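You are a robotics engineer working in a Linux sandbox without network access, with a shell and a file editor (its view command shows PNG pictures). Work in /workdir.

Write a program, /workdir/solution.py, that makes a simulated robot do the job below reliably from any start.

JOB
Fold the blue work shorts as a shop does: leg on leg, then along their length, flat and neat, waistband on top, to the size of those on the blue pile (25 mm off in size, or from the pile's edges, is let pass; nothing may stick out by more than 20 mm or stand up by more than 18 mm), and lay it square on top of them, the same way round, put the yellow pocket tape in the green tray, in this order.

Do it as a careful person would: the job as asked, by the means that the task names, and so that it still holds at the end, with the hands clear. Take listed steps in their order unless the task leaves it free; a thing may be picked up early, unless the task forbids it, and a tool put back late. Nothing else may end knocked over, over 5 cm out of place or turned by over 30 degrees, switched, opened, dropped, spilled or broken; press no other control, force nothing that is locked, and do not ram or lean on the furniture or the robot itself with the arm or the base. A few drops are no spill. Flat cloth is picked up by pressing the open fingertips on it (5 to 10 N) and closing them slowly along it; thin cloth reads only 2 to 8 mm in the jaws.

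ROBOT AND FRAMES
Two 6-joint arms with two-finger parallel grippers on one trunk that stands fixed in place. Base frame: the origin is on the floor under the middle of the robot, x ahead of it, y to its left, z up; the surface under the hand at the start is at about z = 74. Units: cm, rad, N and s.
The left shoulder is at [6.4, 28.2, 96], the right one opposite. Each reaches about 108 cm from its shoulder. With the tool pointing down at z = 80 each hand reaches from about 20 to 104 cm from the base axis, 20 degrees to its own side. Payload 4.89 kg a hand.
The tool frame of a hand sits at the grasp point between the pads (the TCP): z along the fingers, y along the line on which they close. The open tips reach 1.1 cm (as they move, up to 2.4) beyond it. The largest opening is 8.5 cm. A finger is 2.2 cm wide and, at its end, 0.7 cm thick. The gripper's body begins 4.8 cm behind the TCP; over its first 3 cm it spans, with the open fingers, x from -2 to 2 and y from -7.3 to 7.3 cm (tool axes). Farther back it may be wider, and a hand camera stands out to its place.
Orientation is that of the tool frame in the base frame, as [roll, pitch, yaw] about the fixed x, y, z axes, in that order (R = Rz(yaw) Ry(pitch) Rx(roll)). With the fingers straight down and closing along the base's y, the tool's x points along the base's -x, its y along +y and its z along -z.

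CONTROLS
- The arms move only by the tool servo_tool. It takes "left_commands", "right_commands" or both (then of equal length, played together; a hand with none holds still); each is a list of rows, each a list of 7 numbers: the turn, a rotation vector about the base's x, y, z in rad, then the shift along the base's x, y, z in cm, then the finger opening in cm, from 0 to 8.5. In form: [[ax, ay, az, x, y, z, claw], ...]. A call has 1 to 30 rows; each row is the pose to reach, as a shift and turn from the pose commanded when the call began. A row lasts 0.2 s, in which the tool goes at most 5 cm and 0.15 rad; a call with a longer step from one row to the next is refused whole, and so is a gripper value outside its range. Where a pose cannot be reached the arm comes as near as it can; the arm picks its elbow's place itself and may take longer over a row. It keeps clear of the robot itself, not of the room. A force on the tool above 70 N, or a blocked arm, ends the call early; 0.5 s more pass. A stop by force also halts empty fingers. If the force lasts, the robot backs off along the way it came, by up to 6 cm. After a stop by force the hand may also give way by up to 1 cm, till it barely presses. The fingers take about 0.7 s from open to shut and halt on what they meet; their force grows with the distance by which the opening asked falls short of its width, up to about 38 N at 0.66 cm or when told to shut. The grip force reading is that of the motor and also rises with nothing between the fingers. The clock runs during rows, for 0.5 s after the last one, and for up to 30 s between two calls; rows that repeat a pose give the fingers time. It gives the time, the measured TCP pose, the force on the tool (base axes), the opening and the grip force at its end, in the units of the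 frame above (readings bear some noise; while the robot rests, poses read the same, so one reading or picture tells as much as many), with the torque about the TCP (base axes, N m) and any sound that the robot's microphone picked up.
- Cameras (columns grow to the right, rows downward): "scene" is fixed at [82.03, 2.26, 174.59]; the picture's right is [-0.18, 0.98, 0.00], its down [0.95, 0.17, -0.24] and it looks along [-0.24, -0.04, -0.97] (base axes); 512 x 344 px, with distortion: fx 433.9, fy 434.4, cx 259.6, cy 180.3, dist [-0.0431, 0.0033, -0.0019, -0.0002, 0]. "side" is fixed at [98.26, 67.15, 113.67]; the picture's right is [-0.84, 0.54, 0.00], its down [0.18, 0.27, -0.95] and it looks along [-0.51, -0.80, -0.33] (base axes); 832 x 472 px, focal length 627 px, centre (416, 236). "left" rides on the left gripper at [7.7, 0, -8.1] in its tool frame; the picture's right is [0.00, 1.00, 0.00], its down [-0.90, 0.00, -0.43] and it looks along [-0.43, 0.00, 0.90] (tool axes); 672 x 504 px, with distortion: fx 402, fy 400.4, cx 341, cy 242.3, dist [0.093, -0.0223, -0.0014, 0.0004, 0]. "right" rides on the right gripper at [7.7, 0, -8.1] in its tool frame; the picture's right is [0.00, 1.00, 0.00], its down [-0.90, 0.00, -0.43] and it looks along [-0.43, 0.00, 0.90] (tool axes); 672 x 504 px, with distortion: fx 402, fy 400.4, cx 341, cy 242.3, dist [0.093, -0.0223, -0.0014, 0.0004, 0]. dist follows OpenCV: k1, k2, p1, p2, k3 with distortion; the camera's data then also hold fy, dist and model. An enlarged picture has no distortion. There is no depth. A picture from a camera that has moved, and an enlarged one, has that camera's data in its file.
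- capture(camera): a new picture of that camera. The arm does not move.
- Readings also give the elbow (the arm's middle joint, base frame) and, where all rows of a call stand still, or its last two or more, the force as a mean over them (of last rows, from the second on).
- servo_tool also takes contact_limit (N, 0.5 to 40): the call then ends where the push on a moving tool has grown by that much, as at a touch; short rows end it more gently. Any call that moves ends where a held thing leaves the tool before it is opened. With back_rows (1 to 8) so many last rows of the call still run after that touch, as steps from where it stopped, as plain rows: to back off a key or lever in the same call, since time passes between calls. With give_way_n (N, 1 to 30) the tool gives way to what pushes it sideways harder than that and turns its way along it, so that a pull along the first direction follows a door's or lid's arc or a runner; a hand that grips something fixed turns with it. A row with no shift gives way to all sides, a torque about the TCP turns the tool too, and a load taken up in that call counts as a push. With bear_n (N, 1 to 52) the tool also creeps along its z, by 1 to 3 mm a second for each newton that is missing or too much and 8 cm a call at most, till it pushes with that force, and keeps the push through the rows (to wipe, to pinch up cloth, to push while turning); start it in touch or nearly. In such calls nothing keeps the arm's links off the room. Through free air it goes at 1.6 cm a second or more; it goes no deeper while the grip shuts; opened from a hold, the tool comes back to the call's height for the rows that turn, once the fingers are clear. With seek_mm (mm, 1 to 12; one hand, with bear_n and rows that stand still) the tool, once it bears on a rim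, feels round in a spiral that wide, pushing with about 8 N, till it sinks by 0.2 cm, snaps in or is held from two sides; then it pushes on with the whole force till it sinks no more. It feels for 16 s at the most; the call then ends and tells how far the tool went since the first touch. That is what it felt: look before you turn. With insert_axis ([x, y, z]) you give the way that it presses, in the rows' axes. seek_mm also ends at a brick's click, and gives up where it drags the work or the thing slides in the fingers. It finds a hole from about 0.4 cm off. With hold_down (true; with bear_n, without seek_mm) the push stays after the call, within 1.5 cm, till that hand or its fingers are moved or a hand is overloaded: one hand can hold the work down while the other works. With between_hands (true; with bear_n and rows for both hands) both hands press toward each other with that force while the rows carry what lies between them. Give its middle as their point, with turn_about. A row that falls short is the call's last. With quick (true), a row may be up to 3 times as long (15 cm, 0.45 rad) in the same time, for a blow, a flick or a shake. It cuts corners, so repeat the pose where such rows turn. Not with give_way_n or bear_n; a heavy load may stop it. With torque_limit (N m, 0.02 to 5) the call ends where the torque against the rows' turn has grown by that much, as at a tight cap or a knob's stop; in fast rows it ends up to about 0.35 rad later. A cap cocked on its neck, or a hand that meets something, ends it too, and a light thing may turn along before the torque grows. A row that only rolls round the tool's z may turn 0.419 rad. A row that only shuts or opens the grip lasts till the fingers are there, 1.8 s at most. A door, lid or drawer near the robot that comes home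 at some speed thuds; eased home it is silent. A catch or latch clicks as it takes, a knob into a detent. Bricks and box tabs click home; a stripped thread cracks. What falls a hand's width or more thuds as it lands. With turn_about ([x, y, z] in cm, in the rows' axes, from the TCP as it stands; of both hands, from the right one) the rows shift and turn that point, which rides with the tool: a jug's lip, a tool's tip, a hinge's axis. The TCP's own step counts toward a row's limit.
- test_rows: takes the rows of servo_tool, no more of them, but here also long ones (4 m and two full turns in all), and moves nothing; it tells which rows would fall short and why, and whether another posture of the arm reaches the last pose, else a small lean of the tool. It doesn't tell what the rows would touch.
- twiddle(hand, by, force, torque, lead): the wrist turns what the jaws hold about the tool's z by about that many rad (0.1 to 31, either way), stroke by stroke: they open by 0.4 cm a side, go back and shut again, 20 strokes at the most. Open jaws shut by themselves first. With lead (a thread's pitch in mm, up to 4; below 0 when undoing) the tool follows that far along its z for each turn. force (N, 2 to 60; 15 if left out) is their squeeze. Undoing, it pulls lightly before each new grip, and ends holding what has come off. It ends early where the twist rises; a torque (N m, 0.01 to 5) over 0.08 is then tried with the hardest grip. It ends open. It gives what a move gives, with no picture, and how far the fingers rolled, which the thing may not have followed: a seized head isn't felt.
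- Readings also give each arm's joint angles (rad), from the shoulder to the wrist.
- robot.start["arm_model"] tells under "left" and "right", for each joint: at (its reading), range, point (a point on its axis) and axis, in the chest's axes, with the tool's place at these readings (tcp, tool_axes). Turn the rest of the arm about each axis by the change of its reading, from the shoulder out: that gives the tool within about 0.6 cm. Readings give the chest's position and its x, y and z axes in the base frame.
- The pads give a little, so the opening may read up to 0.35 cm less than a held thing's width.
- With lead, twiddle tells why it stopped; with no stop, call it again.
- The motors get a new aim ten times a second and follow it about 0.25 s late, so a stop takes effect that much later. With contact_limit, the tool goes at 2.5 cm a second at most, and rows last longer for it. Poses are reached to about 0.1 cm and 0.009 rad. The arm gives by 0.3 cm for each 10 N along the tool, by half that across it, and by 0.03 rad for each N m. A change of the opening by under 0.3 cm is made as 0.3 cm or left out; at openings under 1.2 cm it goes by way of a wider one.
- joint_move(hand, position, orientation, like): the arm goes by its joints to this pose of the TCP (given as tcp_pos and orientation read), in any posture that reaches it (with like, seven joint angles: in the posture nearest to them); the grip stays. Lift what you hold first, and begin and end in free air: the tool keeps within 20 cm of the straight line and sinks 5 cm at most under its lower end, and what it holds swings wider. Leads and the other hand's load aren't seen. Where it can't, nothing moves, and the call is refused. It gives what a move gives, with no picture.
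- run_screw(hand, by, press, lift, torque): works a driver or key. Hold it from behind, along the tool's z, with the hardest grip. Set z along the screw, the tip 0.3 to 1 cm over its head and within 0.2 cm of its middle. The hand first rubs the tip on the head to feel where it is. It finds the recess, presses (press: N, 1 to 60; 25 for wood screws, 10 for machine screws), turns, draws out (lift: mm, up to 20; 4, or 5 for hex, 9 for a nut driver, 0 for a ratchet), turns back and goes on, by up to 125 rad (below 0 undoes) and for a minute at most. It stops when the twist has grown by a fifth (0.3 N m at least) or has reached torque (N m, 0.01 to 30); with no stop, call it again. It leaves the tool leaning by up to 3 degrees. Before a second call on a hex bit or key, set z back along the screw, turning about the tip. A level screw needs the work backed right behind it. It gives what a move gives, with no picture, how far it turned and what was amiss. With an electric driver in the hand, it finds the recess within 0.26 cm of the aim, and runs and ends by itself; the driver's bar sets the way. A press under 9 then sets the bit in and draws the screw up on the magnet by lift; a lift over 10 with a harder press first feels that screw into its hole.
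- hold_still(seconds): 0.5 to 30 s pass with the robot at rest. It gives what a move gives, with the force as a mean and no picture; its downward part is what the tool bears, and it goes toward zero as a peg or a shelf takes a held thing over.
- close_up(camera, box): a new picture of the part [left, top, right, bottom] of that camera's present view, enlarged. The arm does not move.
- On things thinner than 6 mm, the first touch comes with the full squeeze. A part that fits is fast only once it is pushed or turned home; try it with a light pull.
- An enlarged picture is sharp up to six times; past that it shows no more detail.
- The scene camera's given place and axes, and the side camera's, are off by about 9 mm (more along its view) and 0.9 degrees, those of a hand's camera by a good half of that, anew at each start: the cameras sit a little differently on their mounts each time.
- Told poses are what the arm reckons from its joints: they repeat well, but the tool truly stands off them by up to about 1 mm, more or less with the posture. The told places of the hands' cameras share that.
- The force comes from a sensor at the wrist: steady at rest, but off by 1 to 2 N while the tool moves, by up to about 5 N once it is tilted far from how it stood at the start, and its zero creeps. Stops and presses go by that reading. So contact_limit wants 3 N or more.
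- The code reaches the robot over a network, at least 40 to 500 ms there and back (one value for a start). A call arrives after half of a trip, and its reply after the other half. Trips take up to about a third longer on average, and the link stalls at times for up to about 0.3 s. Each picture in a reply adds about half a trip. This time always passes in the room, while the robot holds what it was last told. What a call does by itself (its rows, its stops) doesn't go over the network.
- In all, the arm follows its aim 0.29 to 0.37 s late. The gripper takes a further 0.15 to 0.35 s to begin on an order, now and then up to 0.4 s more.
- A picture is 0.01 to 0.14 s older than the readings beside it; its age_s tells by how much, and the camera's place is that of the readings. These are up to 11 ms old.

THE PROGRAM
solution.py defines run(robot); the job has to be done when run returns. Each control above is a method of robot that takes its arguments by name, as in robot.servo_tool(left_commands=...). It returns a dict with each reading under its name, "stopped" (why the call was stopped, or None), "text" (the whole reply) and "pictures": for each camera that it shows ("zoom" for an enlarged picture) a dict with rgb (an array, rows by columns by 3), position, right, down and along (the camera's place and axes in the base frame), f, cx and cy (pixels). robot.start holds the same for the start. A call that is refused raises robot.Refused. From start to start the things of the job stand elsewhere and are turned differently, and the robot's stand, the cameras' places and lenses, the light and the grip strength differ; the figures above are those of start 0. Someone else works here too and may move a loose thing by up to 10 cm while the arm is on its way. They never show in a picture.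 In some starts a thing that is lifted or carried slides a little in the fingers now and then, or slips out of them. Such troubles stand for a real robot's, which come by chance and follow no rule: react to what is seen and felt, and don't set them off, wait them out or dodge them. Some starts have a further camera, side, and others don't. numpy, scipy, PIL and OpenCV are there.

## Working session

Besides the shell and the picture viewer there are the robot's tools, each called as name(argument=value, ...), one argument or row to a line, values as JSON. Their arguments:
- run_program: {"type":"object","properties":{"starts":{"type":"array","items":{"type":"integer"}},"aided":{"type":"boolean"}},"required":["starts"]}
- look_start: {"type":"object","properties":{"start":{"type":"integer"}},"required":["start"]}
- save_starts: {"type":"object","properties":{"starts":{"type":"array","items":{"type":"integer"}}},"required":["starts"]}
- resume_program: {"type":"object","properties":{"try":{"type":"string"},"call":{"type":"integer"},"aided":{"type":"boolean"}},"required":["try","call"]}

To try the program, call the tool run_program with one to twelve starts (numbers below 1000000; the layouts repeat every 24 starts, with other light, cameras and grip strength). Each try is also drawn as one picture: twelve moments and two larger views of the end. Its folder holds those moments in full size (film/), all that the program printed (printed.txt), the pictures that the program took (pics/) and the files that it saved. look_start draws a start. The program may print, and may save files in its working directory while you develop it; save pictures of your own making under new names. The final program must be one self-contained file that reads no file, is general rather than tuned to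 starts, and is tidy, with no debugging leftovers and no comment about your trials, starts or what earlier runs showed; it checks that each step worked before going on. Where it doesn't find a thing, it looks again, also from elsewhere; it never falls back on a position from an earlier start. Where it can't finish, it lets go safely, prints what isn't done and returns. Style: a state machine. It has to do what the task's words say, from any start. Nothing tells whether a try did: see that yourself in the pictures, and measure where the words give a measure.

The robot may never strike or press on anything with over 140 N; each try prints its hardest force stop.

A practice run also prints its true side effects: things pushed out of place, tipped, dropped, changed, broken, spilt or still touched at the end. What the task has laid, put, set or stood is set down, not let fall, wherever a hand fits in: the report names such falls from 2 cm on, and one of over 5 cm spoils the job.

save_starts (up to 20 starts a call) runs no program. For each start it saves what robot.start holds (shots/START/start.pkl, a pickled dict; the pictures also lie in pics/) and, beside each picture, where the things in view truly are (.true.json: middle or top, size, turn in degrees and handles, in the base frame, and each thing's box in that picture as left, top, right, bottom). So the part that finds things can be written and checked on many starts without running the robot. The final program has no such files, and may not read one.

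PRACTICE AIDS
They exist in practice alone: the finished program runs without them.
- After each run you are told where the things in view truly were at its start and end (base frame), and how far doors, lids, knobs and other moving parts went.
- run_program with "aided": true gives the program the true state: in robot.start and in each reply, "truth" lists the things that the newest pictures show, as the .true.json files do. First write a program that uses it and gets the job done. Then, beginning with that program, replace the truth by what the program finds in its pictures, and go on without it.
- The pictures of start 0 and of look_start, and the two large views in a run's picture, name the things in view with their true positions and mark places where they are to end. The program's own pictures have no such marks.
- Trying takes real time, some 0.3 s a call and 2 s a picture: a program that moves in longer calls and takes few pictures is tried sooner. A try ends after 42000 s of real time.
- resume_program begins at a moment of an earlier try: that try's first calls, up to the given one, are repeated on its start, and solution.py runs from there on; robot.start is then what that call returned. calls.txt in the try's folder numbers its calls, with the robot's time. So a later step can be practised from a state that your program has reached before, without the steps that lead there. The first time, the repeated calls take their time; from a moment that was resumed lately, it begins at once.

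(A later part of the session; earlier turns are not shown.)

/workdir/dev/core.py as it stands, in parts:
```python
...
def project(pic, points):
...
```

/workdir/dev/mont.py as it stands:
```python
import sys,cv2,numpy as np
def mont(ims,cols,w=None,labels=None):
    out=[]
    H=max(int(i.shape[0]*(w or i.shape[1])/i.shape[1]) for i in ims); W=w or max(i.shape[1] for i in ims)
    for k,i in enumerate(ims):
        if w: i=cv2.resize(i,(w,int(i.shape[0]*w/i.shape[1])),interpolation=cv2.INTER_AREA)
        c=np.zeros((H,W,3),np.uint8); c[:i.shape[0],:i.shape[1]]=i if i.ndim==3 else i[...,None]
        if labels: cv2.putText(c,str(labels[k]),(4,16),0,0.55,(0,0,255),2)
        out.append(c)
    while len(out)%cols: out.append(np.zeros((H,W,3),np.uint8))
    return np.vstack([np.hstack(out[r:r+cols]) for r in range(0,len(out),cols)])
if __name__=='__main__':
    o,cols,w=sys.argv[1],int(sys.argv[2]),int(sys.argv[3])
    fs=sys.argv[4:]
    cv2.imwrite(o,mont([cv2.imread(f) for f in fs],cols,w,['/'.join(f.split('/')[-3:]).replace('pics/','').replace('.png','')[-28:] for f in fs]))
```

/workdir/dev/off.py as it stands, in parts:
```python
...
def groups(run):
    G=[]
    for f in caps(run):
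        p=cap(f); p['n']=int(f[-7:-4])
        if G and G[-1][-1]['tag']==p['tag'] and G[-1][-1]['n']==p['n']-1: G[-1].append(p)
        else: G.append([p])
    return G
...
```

View /workdir/dev/m1.png

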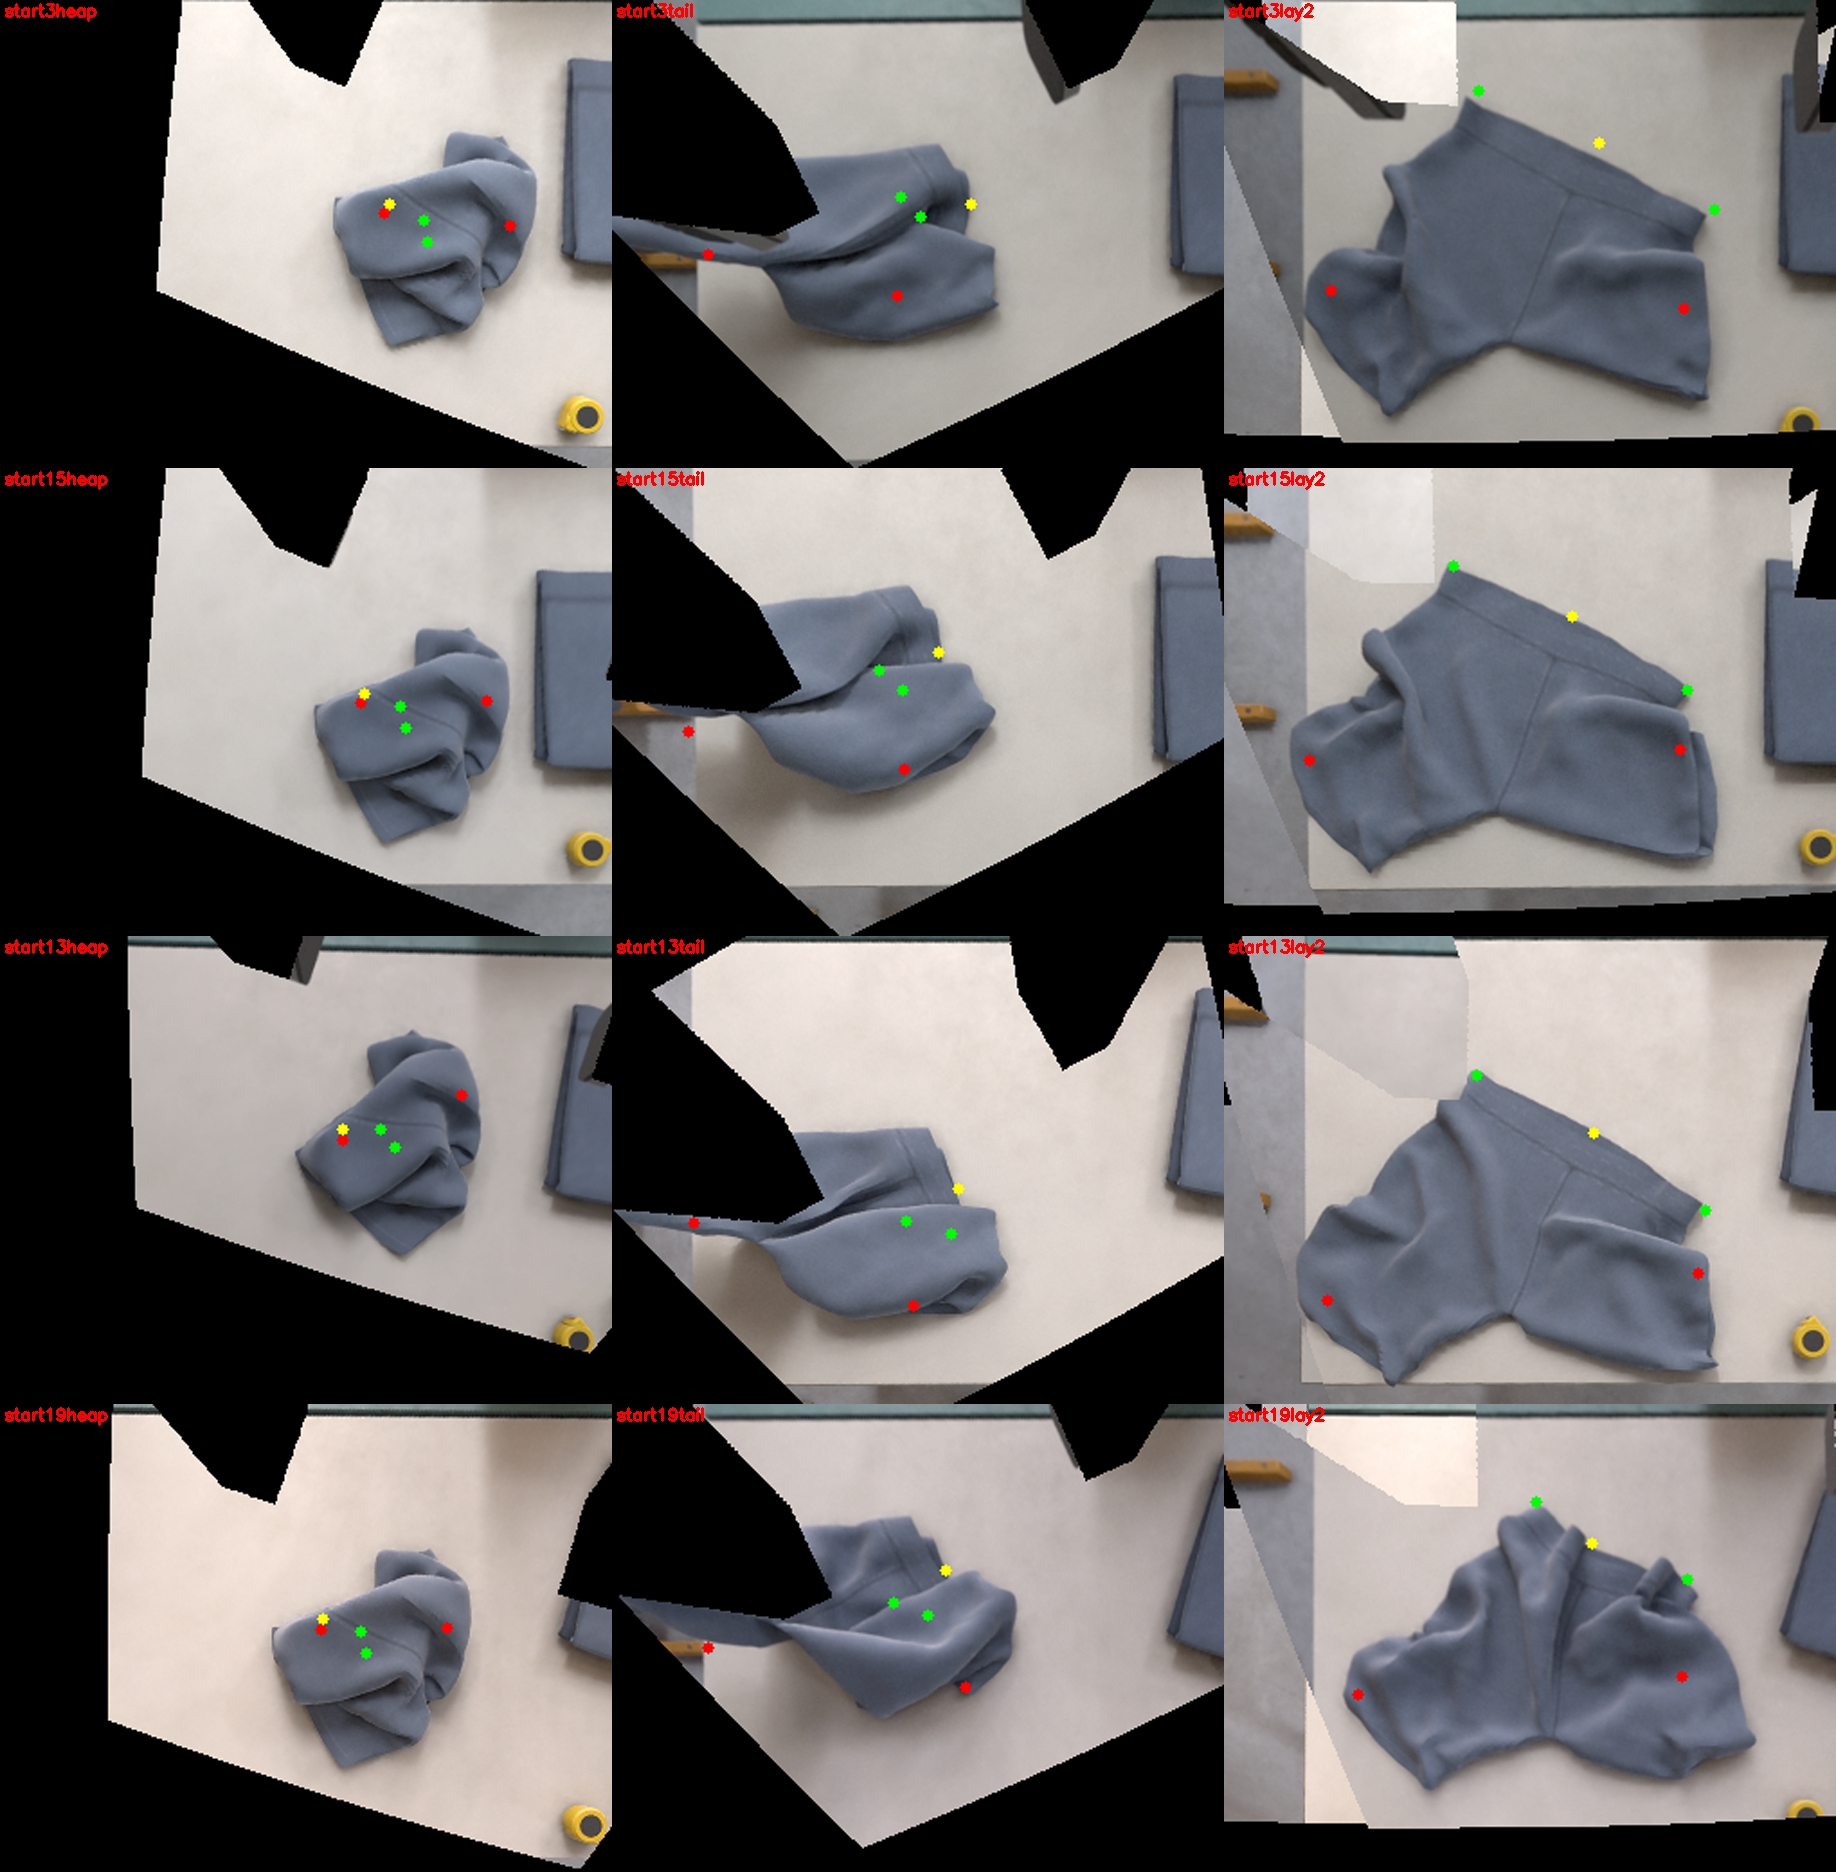

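```bash
cd /workdir/runs && for s in 12 13 15 16 19; do echo "=== $s"; grep -v "own \[\[" 007_start$s/log.txt | grep -v capture | cut -c1-200 | sed -n '14,200p' | grep -v "^\[(arr" ; done | cut -c1-175 | head -230; cat 007_start3/calls.txt | head -30
```

```text
=== 12
  #13 rows 2 wall 67 t 23.4  L [ 71.9   6.  116.3] F[-0.1  0.1  0. ] o8.53 R [ 44.  -46.1 116. ] F[ 0.4 -0.2 -0.1] o8.53
== pinch1
  #16 rows 19 wall 578 t 35.0  L [64.5  7.2 83.3] F[ 0.2 -0.1 -0.8] o0.65
[61.5  7.8] [ 1.  -0.2] ok True
lay2 [57. 14.] -0.11859595775604248
== tail
  #17 rows 30 wall 946 t 42.1  L [ 73.  39. 101.] F[ 0.1 -0.4 -0.5] o0.60 R [ 64.   -6.2 112.8] F[ 0.1 -0.2 -0.2] o8.53
  #18 rows 2 wall 999 t 43.6  L [ 73.1  38.9 101. ] F[ 0.1 -0.8 -0.7] o0.60 R [ 68.    1.6 112.2] F[-0.1  0.   0.2] o8.53
far tip [76.   3.5]
== pinch2
  #21 rows 20 wall 1380 t 55.4  R [76.1  6.5 83.3] F[ 0.4  0.5 -1.1] o0.20
[76.   3.5] [0. 1.] ok True
== stretch2
  #22 rows 6 wall 1441 t 57.7  L [ 79.   32.5 116. ] F[-0.4 -1.3 -1.6] o0.60 R [ 79.   -4.6 115.9] F[-1.2  0.1 -4.7] o0.20
  #23 rows 16 wall 1503 t 60.6 stopped in row 6 (right hand): the held thing left the tool; the comma L [ 79.   37.5 116. ] F[-0.4 -0.9 -2. ] o0.60 R [ 79.   -9.5 116. ] F[-1.
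     ! stopped in row 6 (right hand): the held thing left the tool; the commanded pose is now the measured one
Traceback (most recent call last):
  File "solution.py", line 846, in run
    try: e.go()
         ~~~~^^
  File "solution.py", line 776, in go
    s.tag('stretch2'); span = s.stretch(F, s.span(), 68.0, 42.0); log('span', span); s.snap('side')
                              ~~~~~~~~~^^^^^^^^^^^^^^^^^^^^^^^^^
  File "solution.py", line 682, in stretch
    raise Trouble("the cloth slipped out")
<run_path>.Trouble: the cloth slipped out

=== 13
== pinch1
  #15 rows 19 wall 593 t 28.9  L [68.7  3.8 83.4] F[ 0.2  0.1 -1.4] o0.48
[65.8  3.5] [1.  0.1] ok True
lay2 [51. 16.] 0.519282877445221
== tail
  #16 rows 30 wall 943 t 35.8  L [ 66.8  41.2 100.9] F[ 0.  -0.3 -1. ] o0.48 R [ 64.6   4.9 112.3] F[-0.4 -0.9  1.2] o8.52
  #17 rows 1 wall 969 t 36.7  L [ 66.8  41.  101.1] F[-0.2  0.  -1.4] o0.48 R [ 64.7   4.7 112.6] F[ 0.6 -0.8  0.4] o8.52
far tip [63.2  5.2]
== pinch2
  #20 rows 19 wall 1316 t 48.2  R [63.8  8.2 83.4] F[ 0.5  0.4 -0.3] o0.60
[63.2  5.2] [0.2 1. ] ok True
== stretch2
  #21 rows 6 wall 1393 t 50.8  L [ 72.8  34.9 116. ] F[-1.1 -0.1 -0.5] o0.48 R [ 73.2  -2.5 116. ] F[-1.   0.3 -0.7] o0.48
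  #22 rows 16 wall 1448 t 53.1 stopped in row 5 (right hand): the force on the tool changed by as muc L [ 72.8  38.  116. ] F[-0.9 -1.5  0.2] o0.48 R [ 73.2  -5.5 115.9] F[ 0.
span 43.50240108315862
== lay2
  #24 rows 28 wall 1591 t 60.5  L [ 66.6  31.  126.5] F[ 0.2 -0.4 -0.6] o8.47 R [ 60.4  -3.6 126.1] F[ 0.1 -1.3  0.3] o8.52
W [(array([71., -5.]), array([-0.2,  1. ])), (array([89.2, 26. ]), array([-1. , -0.3]))]
option -30.485733706331565 12.38854141882764
== pinchW
  #28 rows 21 wall 1810 t 69.1  L [85.4 24.8 83.1] F[-3.2 -4.8 -1. ] o0.77 R [70.2 -1.1 83.4] F[ 2.7  4.4 -0.7] o0.43
ok True {'left': np.float64(0.0), 'right': np.float64(0.0)}
lay3 [51. 14.] 0.519282877445221
== stretchW
  #29 rows 8 wall 1866 t 71.5  L [ 78.1  27.5 129.1] F[ 0.   1.  -0.8] o0.60 R [ 78.2   1.1 128.9] F[ 0.1  0.2 -1. ] o0.41
  #30 rows 11 wall 1906 t 73.4 stopped in row 3 (left hand): the force on the tool changed by as much L [ 77.9  29.3 129.2] F[ 0. -2.  0.] o0.65 R [ 78.1  -0.7 129. ] F[-0.5  
span 30.000608327165633
== lay3x
xc 74.0 yw -6.429426629744114 ys 42.570573370255886
  #32 rows 30 wall 2096 t 79.8  L [ 88.6  42.5 129.1] F[-1.7  1.  -0.6] o0.60 R [ 59.6  42.1 128.9] F[-0.3  0.3 -0.7] o0.41
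     ! right hand out of reach, approached as far as the arm can: row 23 (row 23: the arm would meet the other arm; short by 0.4 cm and 0.017 rad)
Traceback (most recent call last):
  File "solution.py", line 846, in run
    try: e.go()
         ~~~~^^
  File "solution.py", line 812, in go
    mask = s.find_shorts(s.look({'left': b.viewpoint('left', np.array([xc - 5, yw + 28]), 70.0, 0.0)}, s.let_go(m, ['left']))); s.snap('scene', 'side')
                         ~~~~~~^^^^^^^^^^^^^^^^^^^^^^^^^^^^^^^^^^^^^^^^^^^^^^^^^^^^^^^^^^^^^^^^^^^^^^^^^^^^^^^^^^^^^^^^^^^^^^
  File "solution.py", line 533, in look
    self.run_move(self.travel(goals, move).wait(1))
    ~~~~~~~~~~~~~^^^^^^^^^^^^^^^^^^^^^^^^^^^^^^^^^^
  File "solution.py", line 526, in run_move
    stopped = move.play(**options)
  File "solution.py", line 170, in play
    body.state = body.robot.servo_tool(**commands, **options, **({"quick": True} if quick else {}))
                 ~~~~~~~~~~~~~~~~~~~~~^^^^^^^^^^^^^^^^^^^^^^^^^^^^^^^^^^^^^^^^^^^^^^^^^^^^^^^^^^^^^
  File "solution.py", line 706, in call
    r = getattr(s.r, name)(**kw); s.n += 1
Refused: row 1 steps farther than a row can; nothing moved

=== 15
== pinch1
  #15 rows 19 wall 633 t 34.7  L [60.9  5.6 83.3] F[ 1.   0.  -0.7] o0.52
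[58.   6.5] [ 1.  -0.3] ok True
lay2 [57. 18.] -0.1615850329399109
== tail
  #16 rows 30 wall 988 t 42.6  L [ 73.1  42.8 101. ] F[ 0.7  0.6 -0.6] o0.48 R [ 64.1  -3.2 112.8] F[ 0.1 -0.2 -0.5] o8.53
  #17 rows 2 wall 1055 t 45.0  L [ 73.   43.2 101. ] F[ 0.1  0.1 -0.4] o0.48 R [ 68.2   5.5 112.1] F[-0.6 -1.6  0.1] o8.53
far tip [76.   6.8]
== pinch2
  #20 rows 20 wall 1329 t 57.5  R [75.8  9.7 83.3] F[-0.4  0.1 -0.3] o0.43
[76.   6.8] [-0.1  1. ] ok True
== stretch2
  #21 rows 6 wall 1428 t 60.7  L [ 79.1  36.9 115.9] F[ 0.1 -0.9 -1.3] o0.48 R [ 79.   -1.  116.1] F[ 0.2 -0.5 -1.3] o0.43
  #22 rows 16 wall 1491 t 63.7 stopped in row 6 (left hand): the force on the tool changed by as much L [ 79.1  40.7 115.9] F[-0.4 -3.7 -1.9] o0.52 R [ 79.   -5.  116.1] F[ 0.
span 45.70064003928173
== lay2
  #24 rows 29 wall 1657 t 72.7  L [ 69.   32.5 126.4] F[0.2 0.1 0.6] o8.53 R [ 63.   -3.1 125.4] F[-0.4 -0.3  0.3] o8.53
W [(array([79.2, -4. ]), array([-0.5,  0.9])), (array([95.2, 28. ]), array([-0.9, -0.3]))]
option -26.56505117707799 12.880621679743602
== pinchW
  #28 rows 21 wall 1958 t 86.1  L [91.5 26.4 83.2] F[-4.1 -6.9 -0.3] o0.48 R [77.5 -0.4 83.4] F[ 3.8  7.  -0.9] o0.64
ok True {'left': np.float64(0.0), 'right': np.float64(0.0)}
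lay3 [57. 18.] -0.1615850329399109
== stretchW
  #29 rows 9 wall 2080 t 90.3  L [ 77.2  31.3 129.2] F[ 0.  -0.6 -1.2] o0.43 R [ 76.9   4.7 129. ] F[ 0.4 -1.3 -1.1] o0.60
  #30 rows 11 wall 2138 t 92.5 stopped in row 3 (right hand): the force on the tool changed by as muc L [ 77.1  33.1 129.2] F[-0.3 -4.4 -1.7] o0.43 R [ 76.9   2.8 129. ] F[ 0.
span 30.270958029107703
== lay3
  #32 rows 30 wall 2362 t 100.9  L [57.1 32.7 77.3] F[0.8 0.1 5.8] o0.43 R [ 58.3   1.  129.1] F[ 0.3 -0.4  0.5] o8.53
== double
  #36 rows 29 wall 2565 t 110.5  L [ 67.8  27.2 126.3] F[0.7 0.4 0.7] o8.53 R [ 65.1  -6.9 126.1] F[-0.1 -0.1 -0.5] o8.53
doubled [61.5 17.3] -3.6393521449152644 edge -9.25
== pinchD
  #40 rows 25 wall 2749 t 120.0  L [ 44.1  46.  115.9] F[0.  0.6 0.5] o8.53 R [54.8  7.2 83.5] F[ 0.7  0.1 -0.6] o0.52
ok True {'left': np.float64(0.0), 'right': np.float64(90.0)}
== hang
  #41 rows 23 wall 2882 t 125.7  L [ 51.   37.5 128.8] F[-0.3  0.  -1.1] o8.53 R [ 83.   13.9 134.2] F[ 1.  -2.3 -3.6] o0.52
L 52.43000000000001
== trial
  #44 rows 22 wall 3057 t 132.6  L [ 64.8  20.2 129.5] F[ 0.4 -0.1  1.1] o8.53 R [54.9 14.  79.1] F[ 1.  -0.2  0.2] o0.52
== topile
far 27.0
  #47 rows 30 wall 3310 t 140.9  L [ 51.3  26.2 126.4] F[ 0.4  0.4 -0.6] o8.53 R [ 94.6 -26.  132.7] F[ 1.  -1.3 -2.1] o0.52
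  #48 rows 2 wall 3348 t 142.4  L [ 51.3  26.1 126.6] F[ 0.9  0.5 -0.8] o8.53 R [ 94.6 -26.1 132.8] F[ 1.1 -1.9 -2.4] o0.52
== legs
  #51 rows 15 wall 3501 t 147.6  R [ 63.5 -26.2 103.6] F[ 1.1 -0.7 -1.1] o0.48
== fold
  #55 rows 27 wall 3747 t 156.0  R [ 81.5 -30.3 112.7] F[ 0.2  0.  -0.5] o8.53
=== 16
  #13 rows 4 wall 63 t 21.4  L [ 67.7   2.5 116.3] F[-0.2  0.   0.1] o8.52 R [ 44.  -46.1 116. ] F[ 0.  -0.3  0.5] o8.52
== pinch1
  #16 rows 21 wall 245 t 28.1  L [77.3 11.7 83.4] F[-0.2  0.5 -0.6] o0.76
[79.2 14. ] [-0.6 -0.8] ok True
lay2 [61. 10.] -0.5906600952148438
== tail
  #17 rows 30 wall 766 t 35.3  L [ 77.3  34.8 101. ] F[ 0.4 -0.2 -1.6] o0.72 R [ 62.6 -16.7 113.4] F[-0.3 -0.1  0. ] o8.52
  #18 rows 3 wall 842 t 36.9  L [ 77.3  34.9 101.1] F[ 0.  -0.1 -1.5] o0.72 R [ 71.8  -2.2 112.1] F[ 0.2 -0.2  0.7] o8.52
far tip [67.2  0.8]
== pinch2
  #21 rows 19 wall 1085 t 43.8  R [68.9  3.2 83.3] F[ 0.3  0.1 -0.1] o0.36
[67.2  0.8] [0.6 0.8] ok True
== stretch2
  #22 rows 7 wall 1140 t 46.1  L [ 83.2  28.3 115.9] F[-0.4 -1.9 -1.2] o0.72 R [ 82.8  -8.9 116. ] F[ 0.6 -0.6  0. ] o0.36
  #23 rows 16 wall 1270 t 50.2 stopped in row 9 (left hand): the force on the tool changed by as much L [ 83.2  35.6 116. ] F[-0.6 -4.3 -1.4] o0.76 R [ 82.8 -16.  116. ] F[ 0.
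span 51.66196376445634
== lay2
  #25 rows 28 wall 1471 t 57.8  L [ 69.3  25.5 126.2] F[ 0.   0.6 -0.4] o8.52 R [ 66.4  -9.7 125.7] F[ 0.8 -0.4  0.8] o8.48
no corner near [78.2 26.4 76.4] outline at [87.  35.5]
no corner near [66.8 32.3 79.2] outline at [67.2 40. ]
W [(array([78.2, 26.4]), array([-0.5, -0.9])), (array([66.8, 32.3]), array([ 0.5, -0.9]))]
option -117.36354692739168 -9.683313000878945
option 62.636453072608305 -2.0909283886712435
== pinch1
  #29 rows 25 wall 1780 t 71.1  L [68.3 29.6 83.3] F[ 0.1 -0.4 -0.4] o0.44 R [ 44.  -46.  115.9] F[ 0.5 -0.1  0.2] o8.48
[66.8 32.3] [ 0.5 -0.9] ok True
lay2 [61. 10.] -0.5906600952148438
== tail
  #30 rows 30 wall 1950 t 79.0  L [ 77.3  34.7 101. ] F[ 0.4 -0.4 -1.5] o0.40 R [ 53.2 -31.5 114.7] F[0.4 0.2 0.3] o8.48
  #31 rows 5 wall 2023 t 81.8  L [ 77.2  34.9 101. ] F[ 0.  -0.4 -0.7] o0.40 R [ 71.8  -2.1 112.2] F[ 0.5 -0.3  0.2] o8.48
far tip [79.  -2.8]
== pinch2
  #34 rows 21 wall 2362 t 94.8  R [78.8  0.4 83.2] F[-0.1  0.3 -0.3] o0.28
[79.  -2.8] [-0.1  1. ] ok True
== stretch2
  #35 rows 6 wall 2409 t 96.9  L [ 83.2  29.3 116.1] F[-0.7 -3.1 -1.4] o0.40 R [ 82.8  -9.7 116. ] F[ 0.3 -0.3 -0.2] o0.28
  #36 rows 15 wall 2519 t 101.6 stopped in row 11 (left hand): the force on the tool changed by as muc L [ 83.3  38.  116. ] F[-0.4 -3.9 -0.1] o0.44 R [ 82.7 -18.4 116. ] F[ 0
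span 56.36331519703219
== lay2
  #38 rows 29 wall 2718 t 110.0  L [ 69.3  25.5 126.2] F[-0.1  0.7  0.4] o8.52 R [ 66.4  -9.7 125.6] F[0.4 0.1 0.6] o8.52
no corner near [78.2 24.4 74.7] outline at [76.2 14.5]
W [(array([62.8, 44. ]), array([ 0.6, -0.8])), (array([78.2, 24.4]), array([-0.4, -0.9]))]
option 38.24748654569379 11.739689101795076
== pinchW
  #42 rows 22 wall 3000 t 122.2  L [64.3 41.5 83.3] F[-0.1  0.2 -0.7] o0.60 R [76.9 21.4 83.5] F[ 0.2  0.8 -0.2] o0.32
ok True {'left': np.float64(-93.67453541596481), 'right': np.float64(28.934978372992333)}
lay3 [55.  6.] -0.5906600952148438
== stretchW
  #43 rows 10 wall 3066 t 125.2  L [ 81.2  17.6 128.9] F[-0.5 -1.7 -0.4] o0.60 R [ 80.9  -6.2 128.9] F[ 0.1 -0.3 -0.6] o0.28
  #44 rows 13 wall 3101 t 126.9 stopped in row 3 (left hand): the force on the tool changed by as much L [ 81.2  18.8 128.9] F[ 0.2 -2.8 -0.9] o0.60 R [ 80.9  -7.2 128.9] F[ 0
span 25.962114705855534
  #46 rows 30 wall 3321 t 135.3  L [ 67.4  22.1 126.2] F[-0.3  0.1  0.3] o8.52 R [ 67.7 -12.2 126.2] F[ 0.2 -0.3  0.6] o8.52
  #47 rows 1 wall 3325 t 136.3  L [ 67.4  22.1 126.1] F[0. 0. 0.] o8.52 R [ 67.8 -12.2 126. ] F[ 0.5  0.4 -0.1] o8.52
W [(array([56.2, 23.5]), array([-0.2, -1. ])), (array([80.5, 14.5]), array([-0.8, -0.6]))]
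option 69.63839672461384 4.991028927300597
option -110.36160327538616 -1.9144213081761077
== pinchW
  #50 rows 21 wall 3714 t 150.0  L [55.5 20.6 83.4] F[ 0.9 -0.6 -0.8] o0.52 R [77.2 12.1 83.4] F[-0.5 -0.6 -0.4] o0.28
ok True {'left': np.float64(6.908163172555419), 'right': np.float64(-33.009832699055835)}
lay3 [55.  6.] -0.5906600952148438
== stretchW
  #51 rows 9 wall 3782 t 153.2  L [ 81.1  17.3 128.9] F[-0.4 -2.3 -0.2] o0.52 R [ 80.9  -5.9 129. ] F[-0.1  0.5 -0.4] o0.28
  #52 rows 13 wall 3807 t 154.8 stopped in row 2 (right hand): the force on the tool changed by as muc L [ 81.2  17.9 129. ] F[-0.9 -2.9 -0.7] o0.52 R [ 81.   -6.6 128.9] F[ 0
span 24.491020803551656
  #54 rows 30 wall 3941 t 162.7  L [ 67.3  22.1 126.2] F[-0.1  0.4 -0.4] o8.52 R [ 67.6 -12.1 126.3] F[0.3 0.1 0.1] o8.52
=== 19
  #13 rows 3 wall 63 t 21.6  L [ 68.8   8.4 116.4] F[ 0.1 -0.3  0. ] o8.51 R [ 44.1 -46.1 116. ] F[0.4 0.  0.5] o8.51
== pinch1
  #16 rows 19 wall 196 t 28.9  L [62.4 11.3 83.3] F[ 0.4 -0.3 -1.4] o0.53
[59.5 12.2] [ 1.  -0.3] ok True
lay2 [59. 14.] 0.0
== tail
  #17 rows 30 wall 700 t 35.8  L [ 75.   39.1 101. ] F[ 0.3  0.6 -0.3] o0.53 R [ 61.3 -14.1 113.4] F[ 0.  -0.9  0. ] o8.51
  #18 rows 3 wall 799 t 37.5  L [ 75.   39.  101.1] F[ 0.2 -0.7 -0.2] o0.53 R [ 70.1   1.7 112.2] F[ 0.6 -0.3  0.4] o8.51
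far tip [82.8  4. ]
== pinch2
  #21 rows 19 wall 1252 t 48.9  R [72.4 10.4 83.2] F[ 0.6  0.7 -1.2] o0.39
[69.5  9.8] [1.  0.2] ok True
== stretch2
  #22 rows 7 wall 1329 t 51.4  L [ 81.   30.8 115.9] F[ 1.3 -0.8  0.2] o0.53 R [ 81.   -2.9 116.1] F[ 1.3  0.7 -2.2] o0.39
  #23 rows 18 wall 1393 t 53.5 stopped in row 4 (right hand): the force on the tool changed by as muc L [ 81.   32.9 115.9] F[ 1.8 -2.8  0.1] o0.53 R [ 81.   -4.9 116. ] F[ 1.
span 37.76019200163051
== lay2
  #25 rows 27 wall 1541 t 61.1  L [ 67.2  29.1 126.2] F[-0.2  0.3  0.3] o8.51 R [ 64.7  -6.4 125.6] F[-0.2  0.2  0.3] o8.51
W [(array([87.5, -2.5]), array([-0.9,  0.4])), (array([95.2, 15.2]), array([-1. ,  0.3]))]
option -203.58703052512823 -9.664004222644197
option -23.58703052512824 1.3533449306690244
== pinchW
  #29 rows 21 wall 1721 t 68.7  L [91.6 16.2 83.3] F[ 1.1 -0.4 -1. ] o0.48 R [83.9 -1.1 83.3] F[ 0.5  0.5 -0.5] o0.56
ok True {'left': np.float64(90.0), 'right': np.float64(90.0)}
lay3 [51. 12.] 0.0
== stretchW
  #30 rows 8 wall 1800 t 71.4  L [ 79.   21.5 129.1] F[ 1.4  0.2 -0.1] o0.48 R [ 79.    2.5 129.1] F[ 1.  -0.4 -1.4] o0.53
  #31 rows 15 wall 1887 t 74.9 stopped in row 7 (left hand): the force on the tool changed by as much L [ 79.   27.2 128.9] F[ 1.6 -1.  -0.4] o0.48 R [ 79.   -3.2 129. ] F[ 1.
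span 30.38004114546259
== lay3
1 1.9 s servo_tool
2 2.1 s capture
3 2.5 s capture
4 4.1 s servo_tool
5 4.3 s capture
6 4.7 s capture
7 7.6 s servo_tool
8 7.8 s capture
9 9.7 s servo_tool
10 11.9 s servo_tool
11 13.7 s servo_tool
12 20.8 s servo_tool
13 21.9 s servo_tool
14 22.2 s capture
15 22.6 s capture
16 29.4 s servo_tool
17 37.4 s servo_tool
18 38.7 s servo_tool
19 39.0 s capture
20 39.4 s capture
21 51.4 s servo_tool
22 53.8 s servo_tool
23 56.5 s servo_tool
24 56.7 s capture
25 64.1 s servo_tool
26 64.4 s capture
27 64.7 s capture
28 65.2 s capture
29 72.9 s servo_tool
30 76.1 s servo_tool
```

```bash
cd /workdir/dev && cat > v1.py <<'EOF'
from off import *
def zoom(p,c,half=22,z=75.0,px=18,gamma=0.6):
    n=int(2*half*px); s=(np.arange(n)/px-half)
    X=c[0]-s[:,None]+0*s[None,:]; Y=c[1]-s[None,:]+0*s[:,None]
    pix,_=project(p,np.dstack([X,Y,np.full(X.shape,z)]))
    im=cv2.remap(p['rgb'],pix,None,cv2.INTER_CUBIC)
    im=np.clip(im.astype(float)*2.0,0,255).astype(np.uint8)[...,::-1]
    return np.ascontiguousarray(im)
ims=[]
for run in ('007_start3','007_start13'):
    for g in groups(run):
        if g[0]['tag']=='heap':
            p=g[0]; t=[t for t in p['truth'] if 'own_corners' in t][0]; print(t)
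            ims.append(zoom(p,t['centre']))
        if g[0]['tag']=='survey': q=g
    ims.append(zoom(q[1],t['centre']))
cv2.imwrite('m1.png',mont(ims,2))
EOF
python3 v1.py; ls ../runs/004_start3/pics ../runs/005_start3/pics | head -50
```

```text
{'name': 'blue work shorts', 'centre': [76.5, -0.6, 76.6], 'corners': [[61.3, 5.2, 75.1], [74.3, -12.1, 77.2], [90.2, -9.8, 74.5], [81.5, 13.0, 75.0]], 'top_z': 82.0, 'own_corners': [[80.3, 6.5, 74.1], [78.5, -11.1, 74.1], [76.2, 0.5, 76.1], [79.3, 1.0, 76.8]], 'lies_open': 0.21, 'neck': [81.5, 5.8, 76.4]}
{'name': 'blue work shorts', 'centre': [81.3, 4.2, 76.6], 'corners': [[65.1, 2.8, 75.1], [84.4, -7.0, 77.2], [97.6, 2.0, 74.5], [79.7, 18.7, 75.0]], 'top_z': 82.0, 'own_corners': [[81.6, 12.3, 74.1], [87.8, -4.2, 74.1], [80.5, 5.1, 76.1], [83.1, 7.0, 76.8]], 'lies_open': 0.21, 'neck': [83.0, 12.3, 76.4]}
../runs/004_start3/pics:
000_left.json
000_left.png
000_right.json
000_right.png
000_scene.json
000_scene.png
000_side.json
000_side.png
002_left.json
002_left.png
003_right.json
003_right.png
010_left.json
010_left.png
012_side.json
012_side.png
015_side.json
015_side.png
016_right.json
016_right.png
017_scene.json
017_scene.png

../runs/005_start3/pics:
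000_left.json
000_left.png
000_right.json
000_right.png
000_scene.json
000_scene.png
000_side.json
000_side.png
008_right.json
008_right.png
009_side.json
009_side.png
012_right.json
012_right.png
016_right.json
016_right.png
023_left.json
023_left.png
024_side.json
024_side.png
026_left.json
026_left.png
030_left.json
030_left.png
034_side.json
```

View /workdir/dev/m1.png

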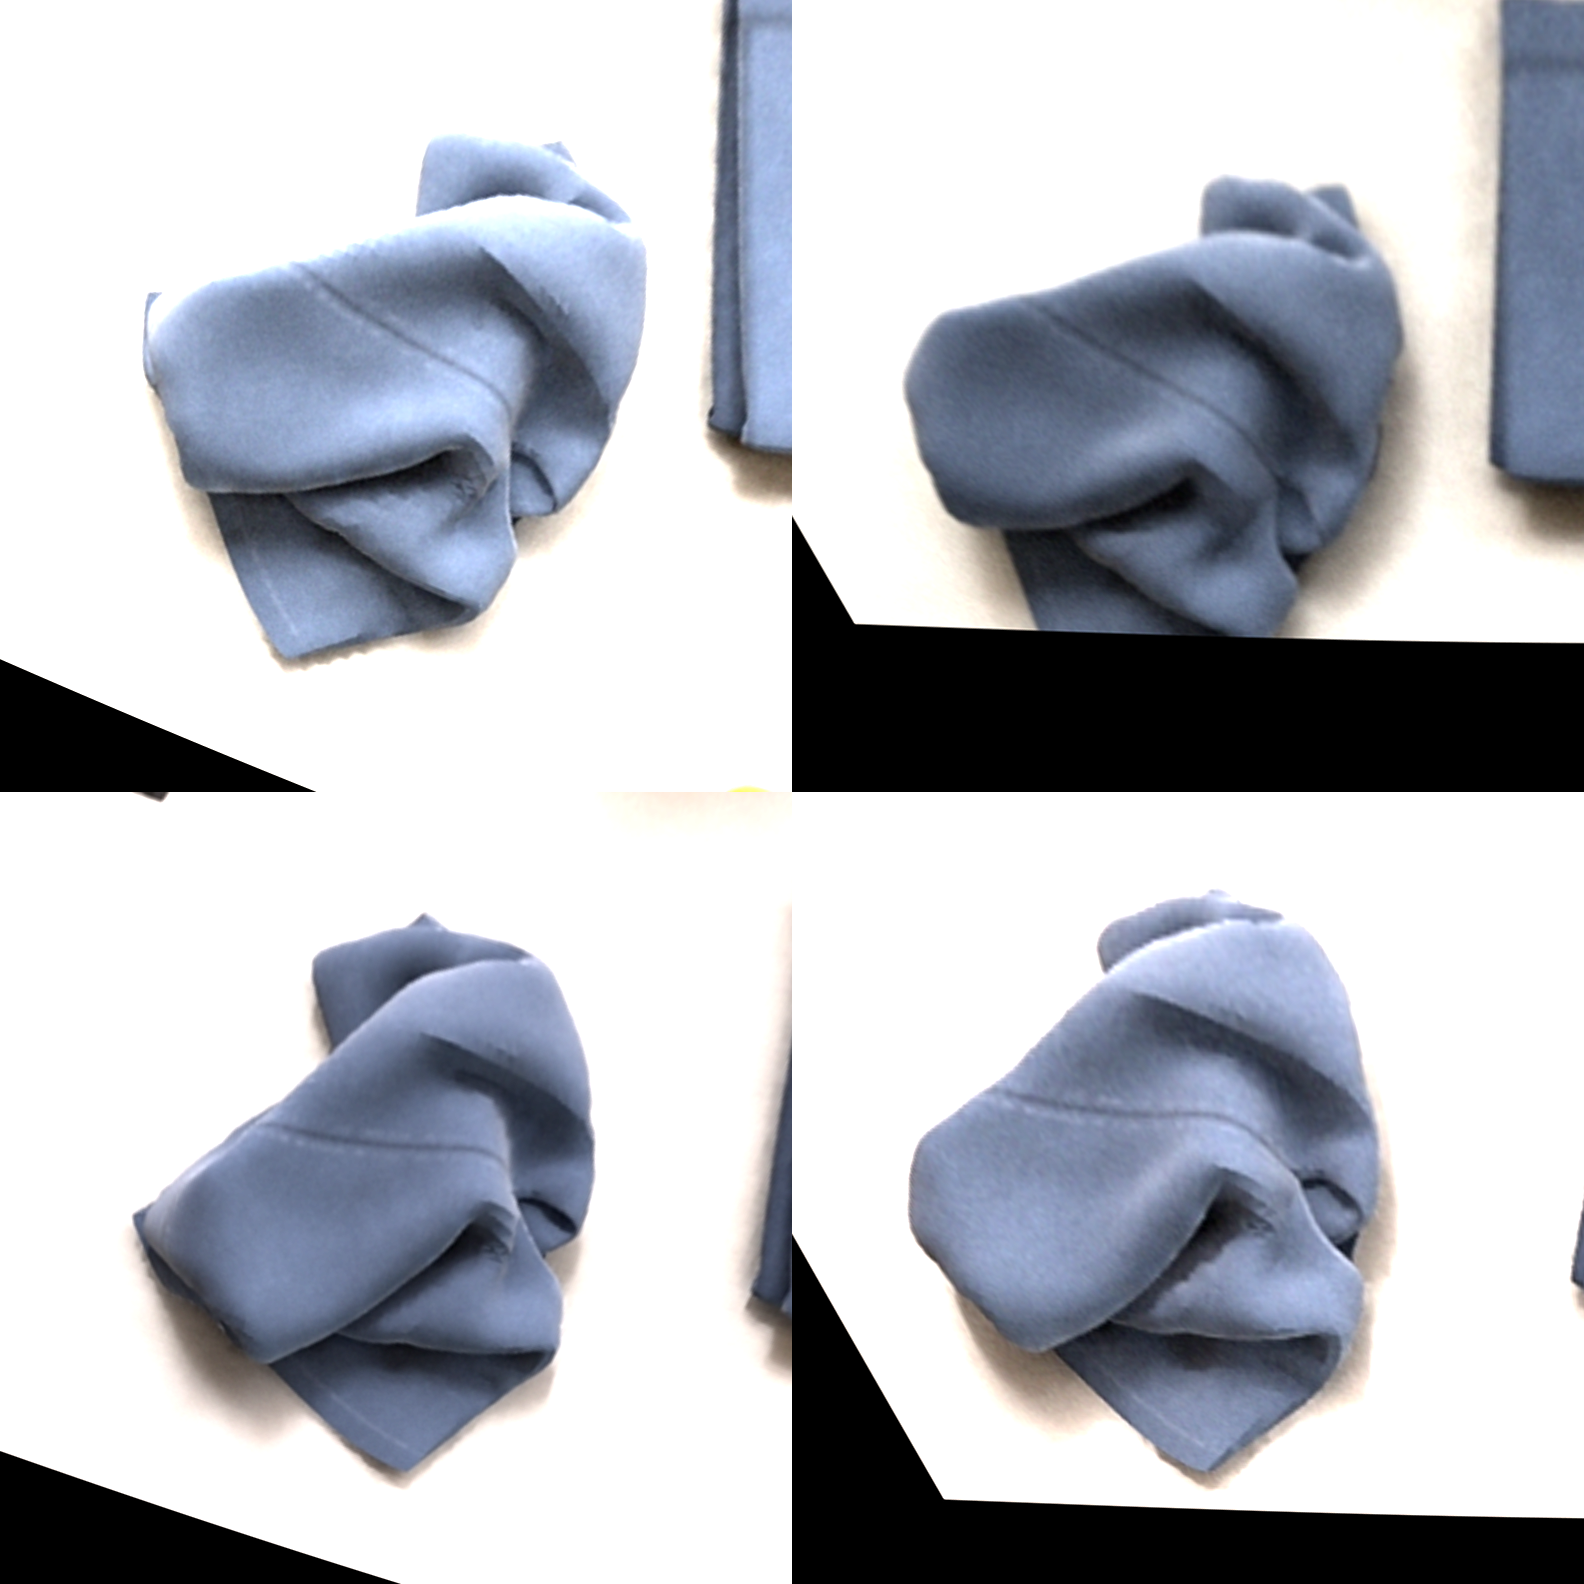

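```bash
cd /workdir/dev && cat >> off.py <<'EOF'
def zoom(p,c,half=22,z=75.0,px=18,gain=2.0,ticks=True):
    "top view around c, x up / y left, ticks each 10 cm"
    hx,hy=(half,half) if np.isscalar(half) else half
    X,Y=np.meshgrid(c[0]+hx-np.arange(int(2*hx*px))/px,c[1]+hy-np.arange(int(2*hy*px))/px,indexing='ij')
    ps=p if isinstance(p,list) else [p]; out=np.zeros(X.shape+(3,),np.uint8)
    for q in ps:
        pix,d=project(q,np.dstack([X,Y,np.full(X.shape,z)]))
        ok=cv2.remap(np.uint8(~q['hidden']),pix,None,cv2.INTER_NEAREST).astype(bool)&(d>1)
        if len(ps)==1: ok[:]=True
        out[ok]=cv2.remap(q['rgb'],pix,None,cv2.INTER_CUBIC)[ok]
    im=np.ascontiguousarray((255*(1-np.exp(-gain*out/255.)) /(1-np.exp(-gain))).astype(np.uint8)[...,::-1])
    if ticks:
        for x in range(0,140,10):
            for y in range(-80,80,10):
                u,v=int((c[1]+hy-y)*px),int((c[0]+hx-x)*px); cv2.drawMarker(im,(u,v),(0,0,255),0,5)
                if 0<v<im.shape[0] and 0<=u<10*px: cv2.putText(im,str(x),(2,v),0,0.4,(0,0,255),1)
                if 0<u<im.shape[1] and 0<=v<10*px: cv2.putText(im,str(y),(u,10),0,0.4,(0,0,255),1)
    for t in ps[-1]['truth'] or []:
        if 'own_corners' in t:
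            for k,q in enumerate(t['own_corners']+[t['neck']]): cv2.circle(im,(int((c[1]+hy-q[1])*px),int((c[0]+hx-q[0])*px)),4,[(0,0,255),(0,128,255),(0,255,0),(0,160,0),(0,255,255)][k],-1)
    return im
EOF
cat > v1.py <<'EOF'
from off import *
ims=[]
for run in ('007_start3','007_start15'):
    for g in groups(run):
        if g[0]['tag']=='lay2': ims.append(zoom(g[0],(76,18),(28,32),px=14))
        if g[0]['tag']=='stretchW':
            p=g[0]; px=14
            Z,Y=np.meshgrid(130-np.arange(56*px)/px,-14+np.arange(64*px)/px,indexing='ij')
            pix,_=project(p,np.dstack([np.full(Z.shape,81.5),Y,Z])); im=np.ascontiguousarray(cv2.remap(p['rgb'],pix,None,cv2.INTER_CUBIC)[...,::-1])
            for z in range(80,131,10):
                for y in range(-10,50,10): cv2.drawMarker(im,(int((y+14)*px),int((130-z)*px)),(0,0,255),0,5)
            ims.append(im)
cv2.imwrite('m1.png',mont(ims,2))
EOF
python3 v1.py
```

```text
(no output)
```

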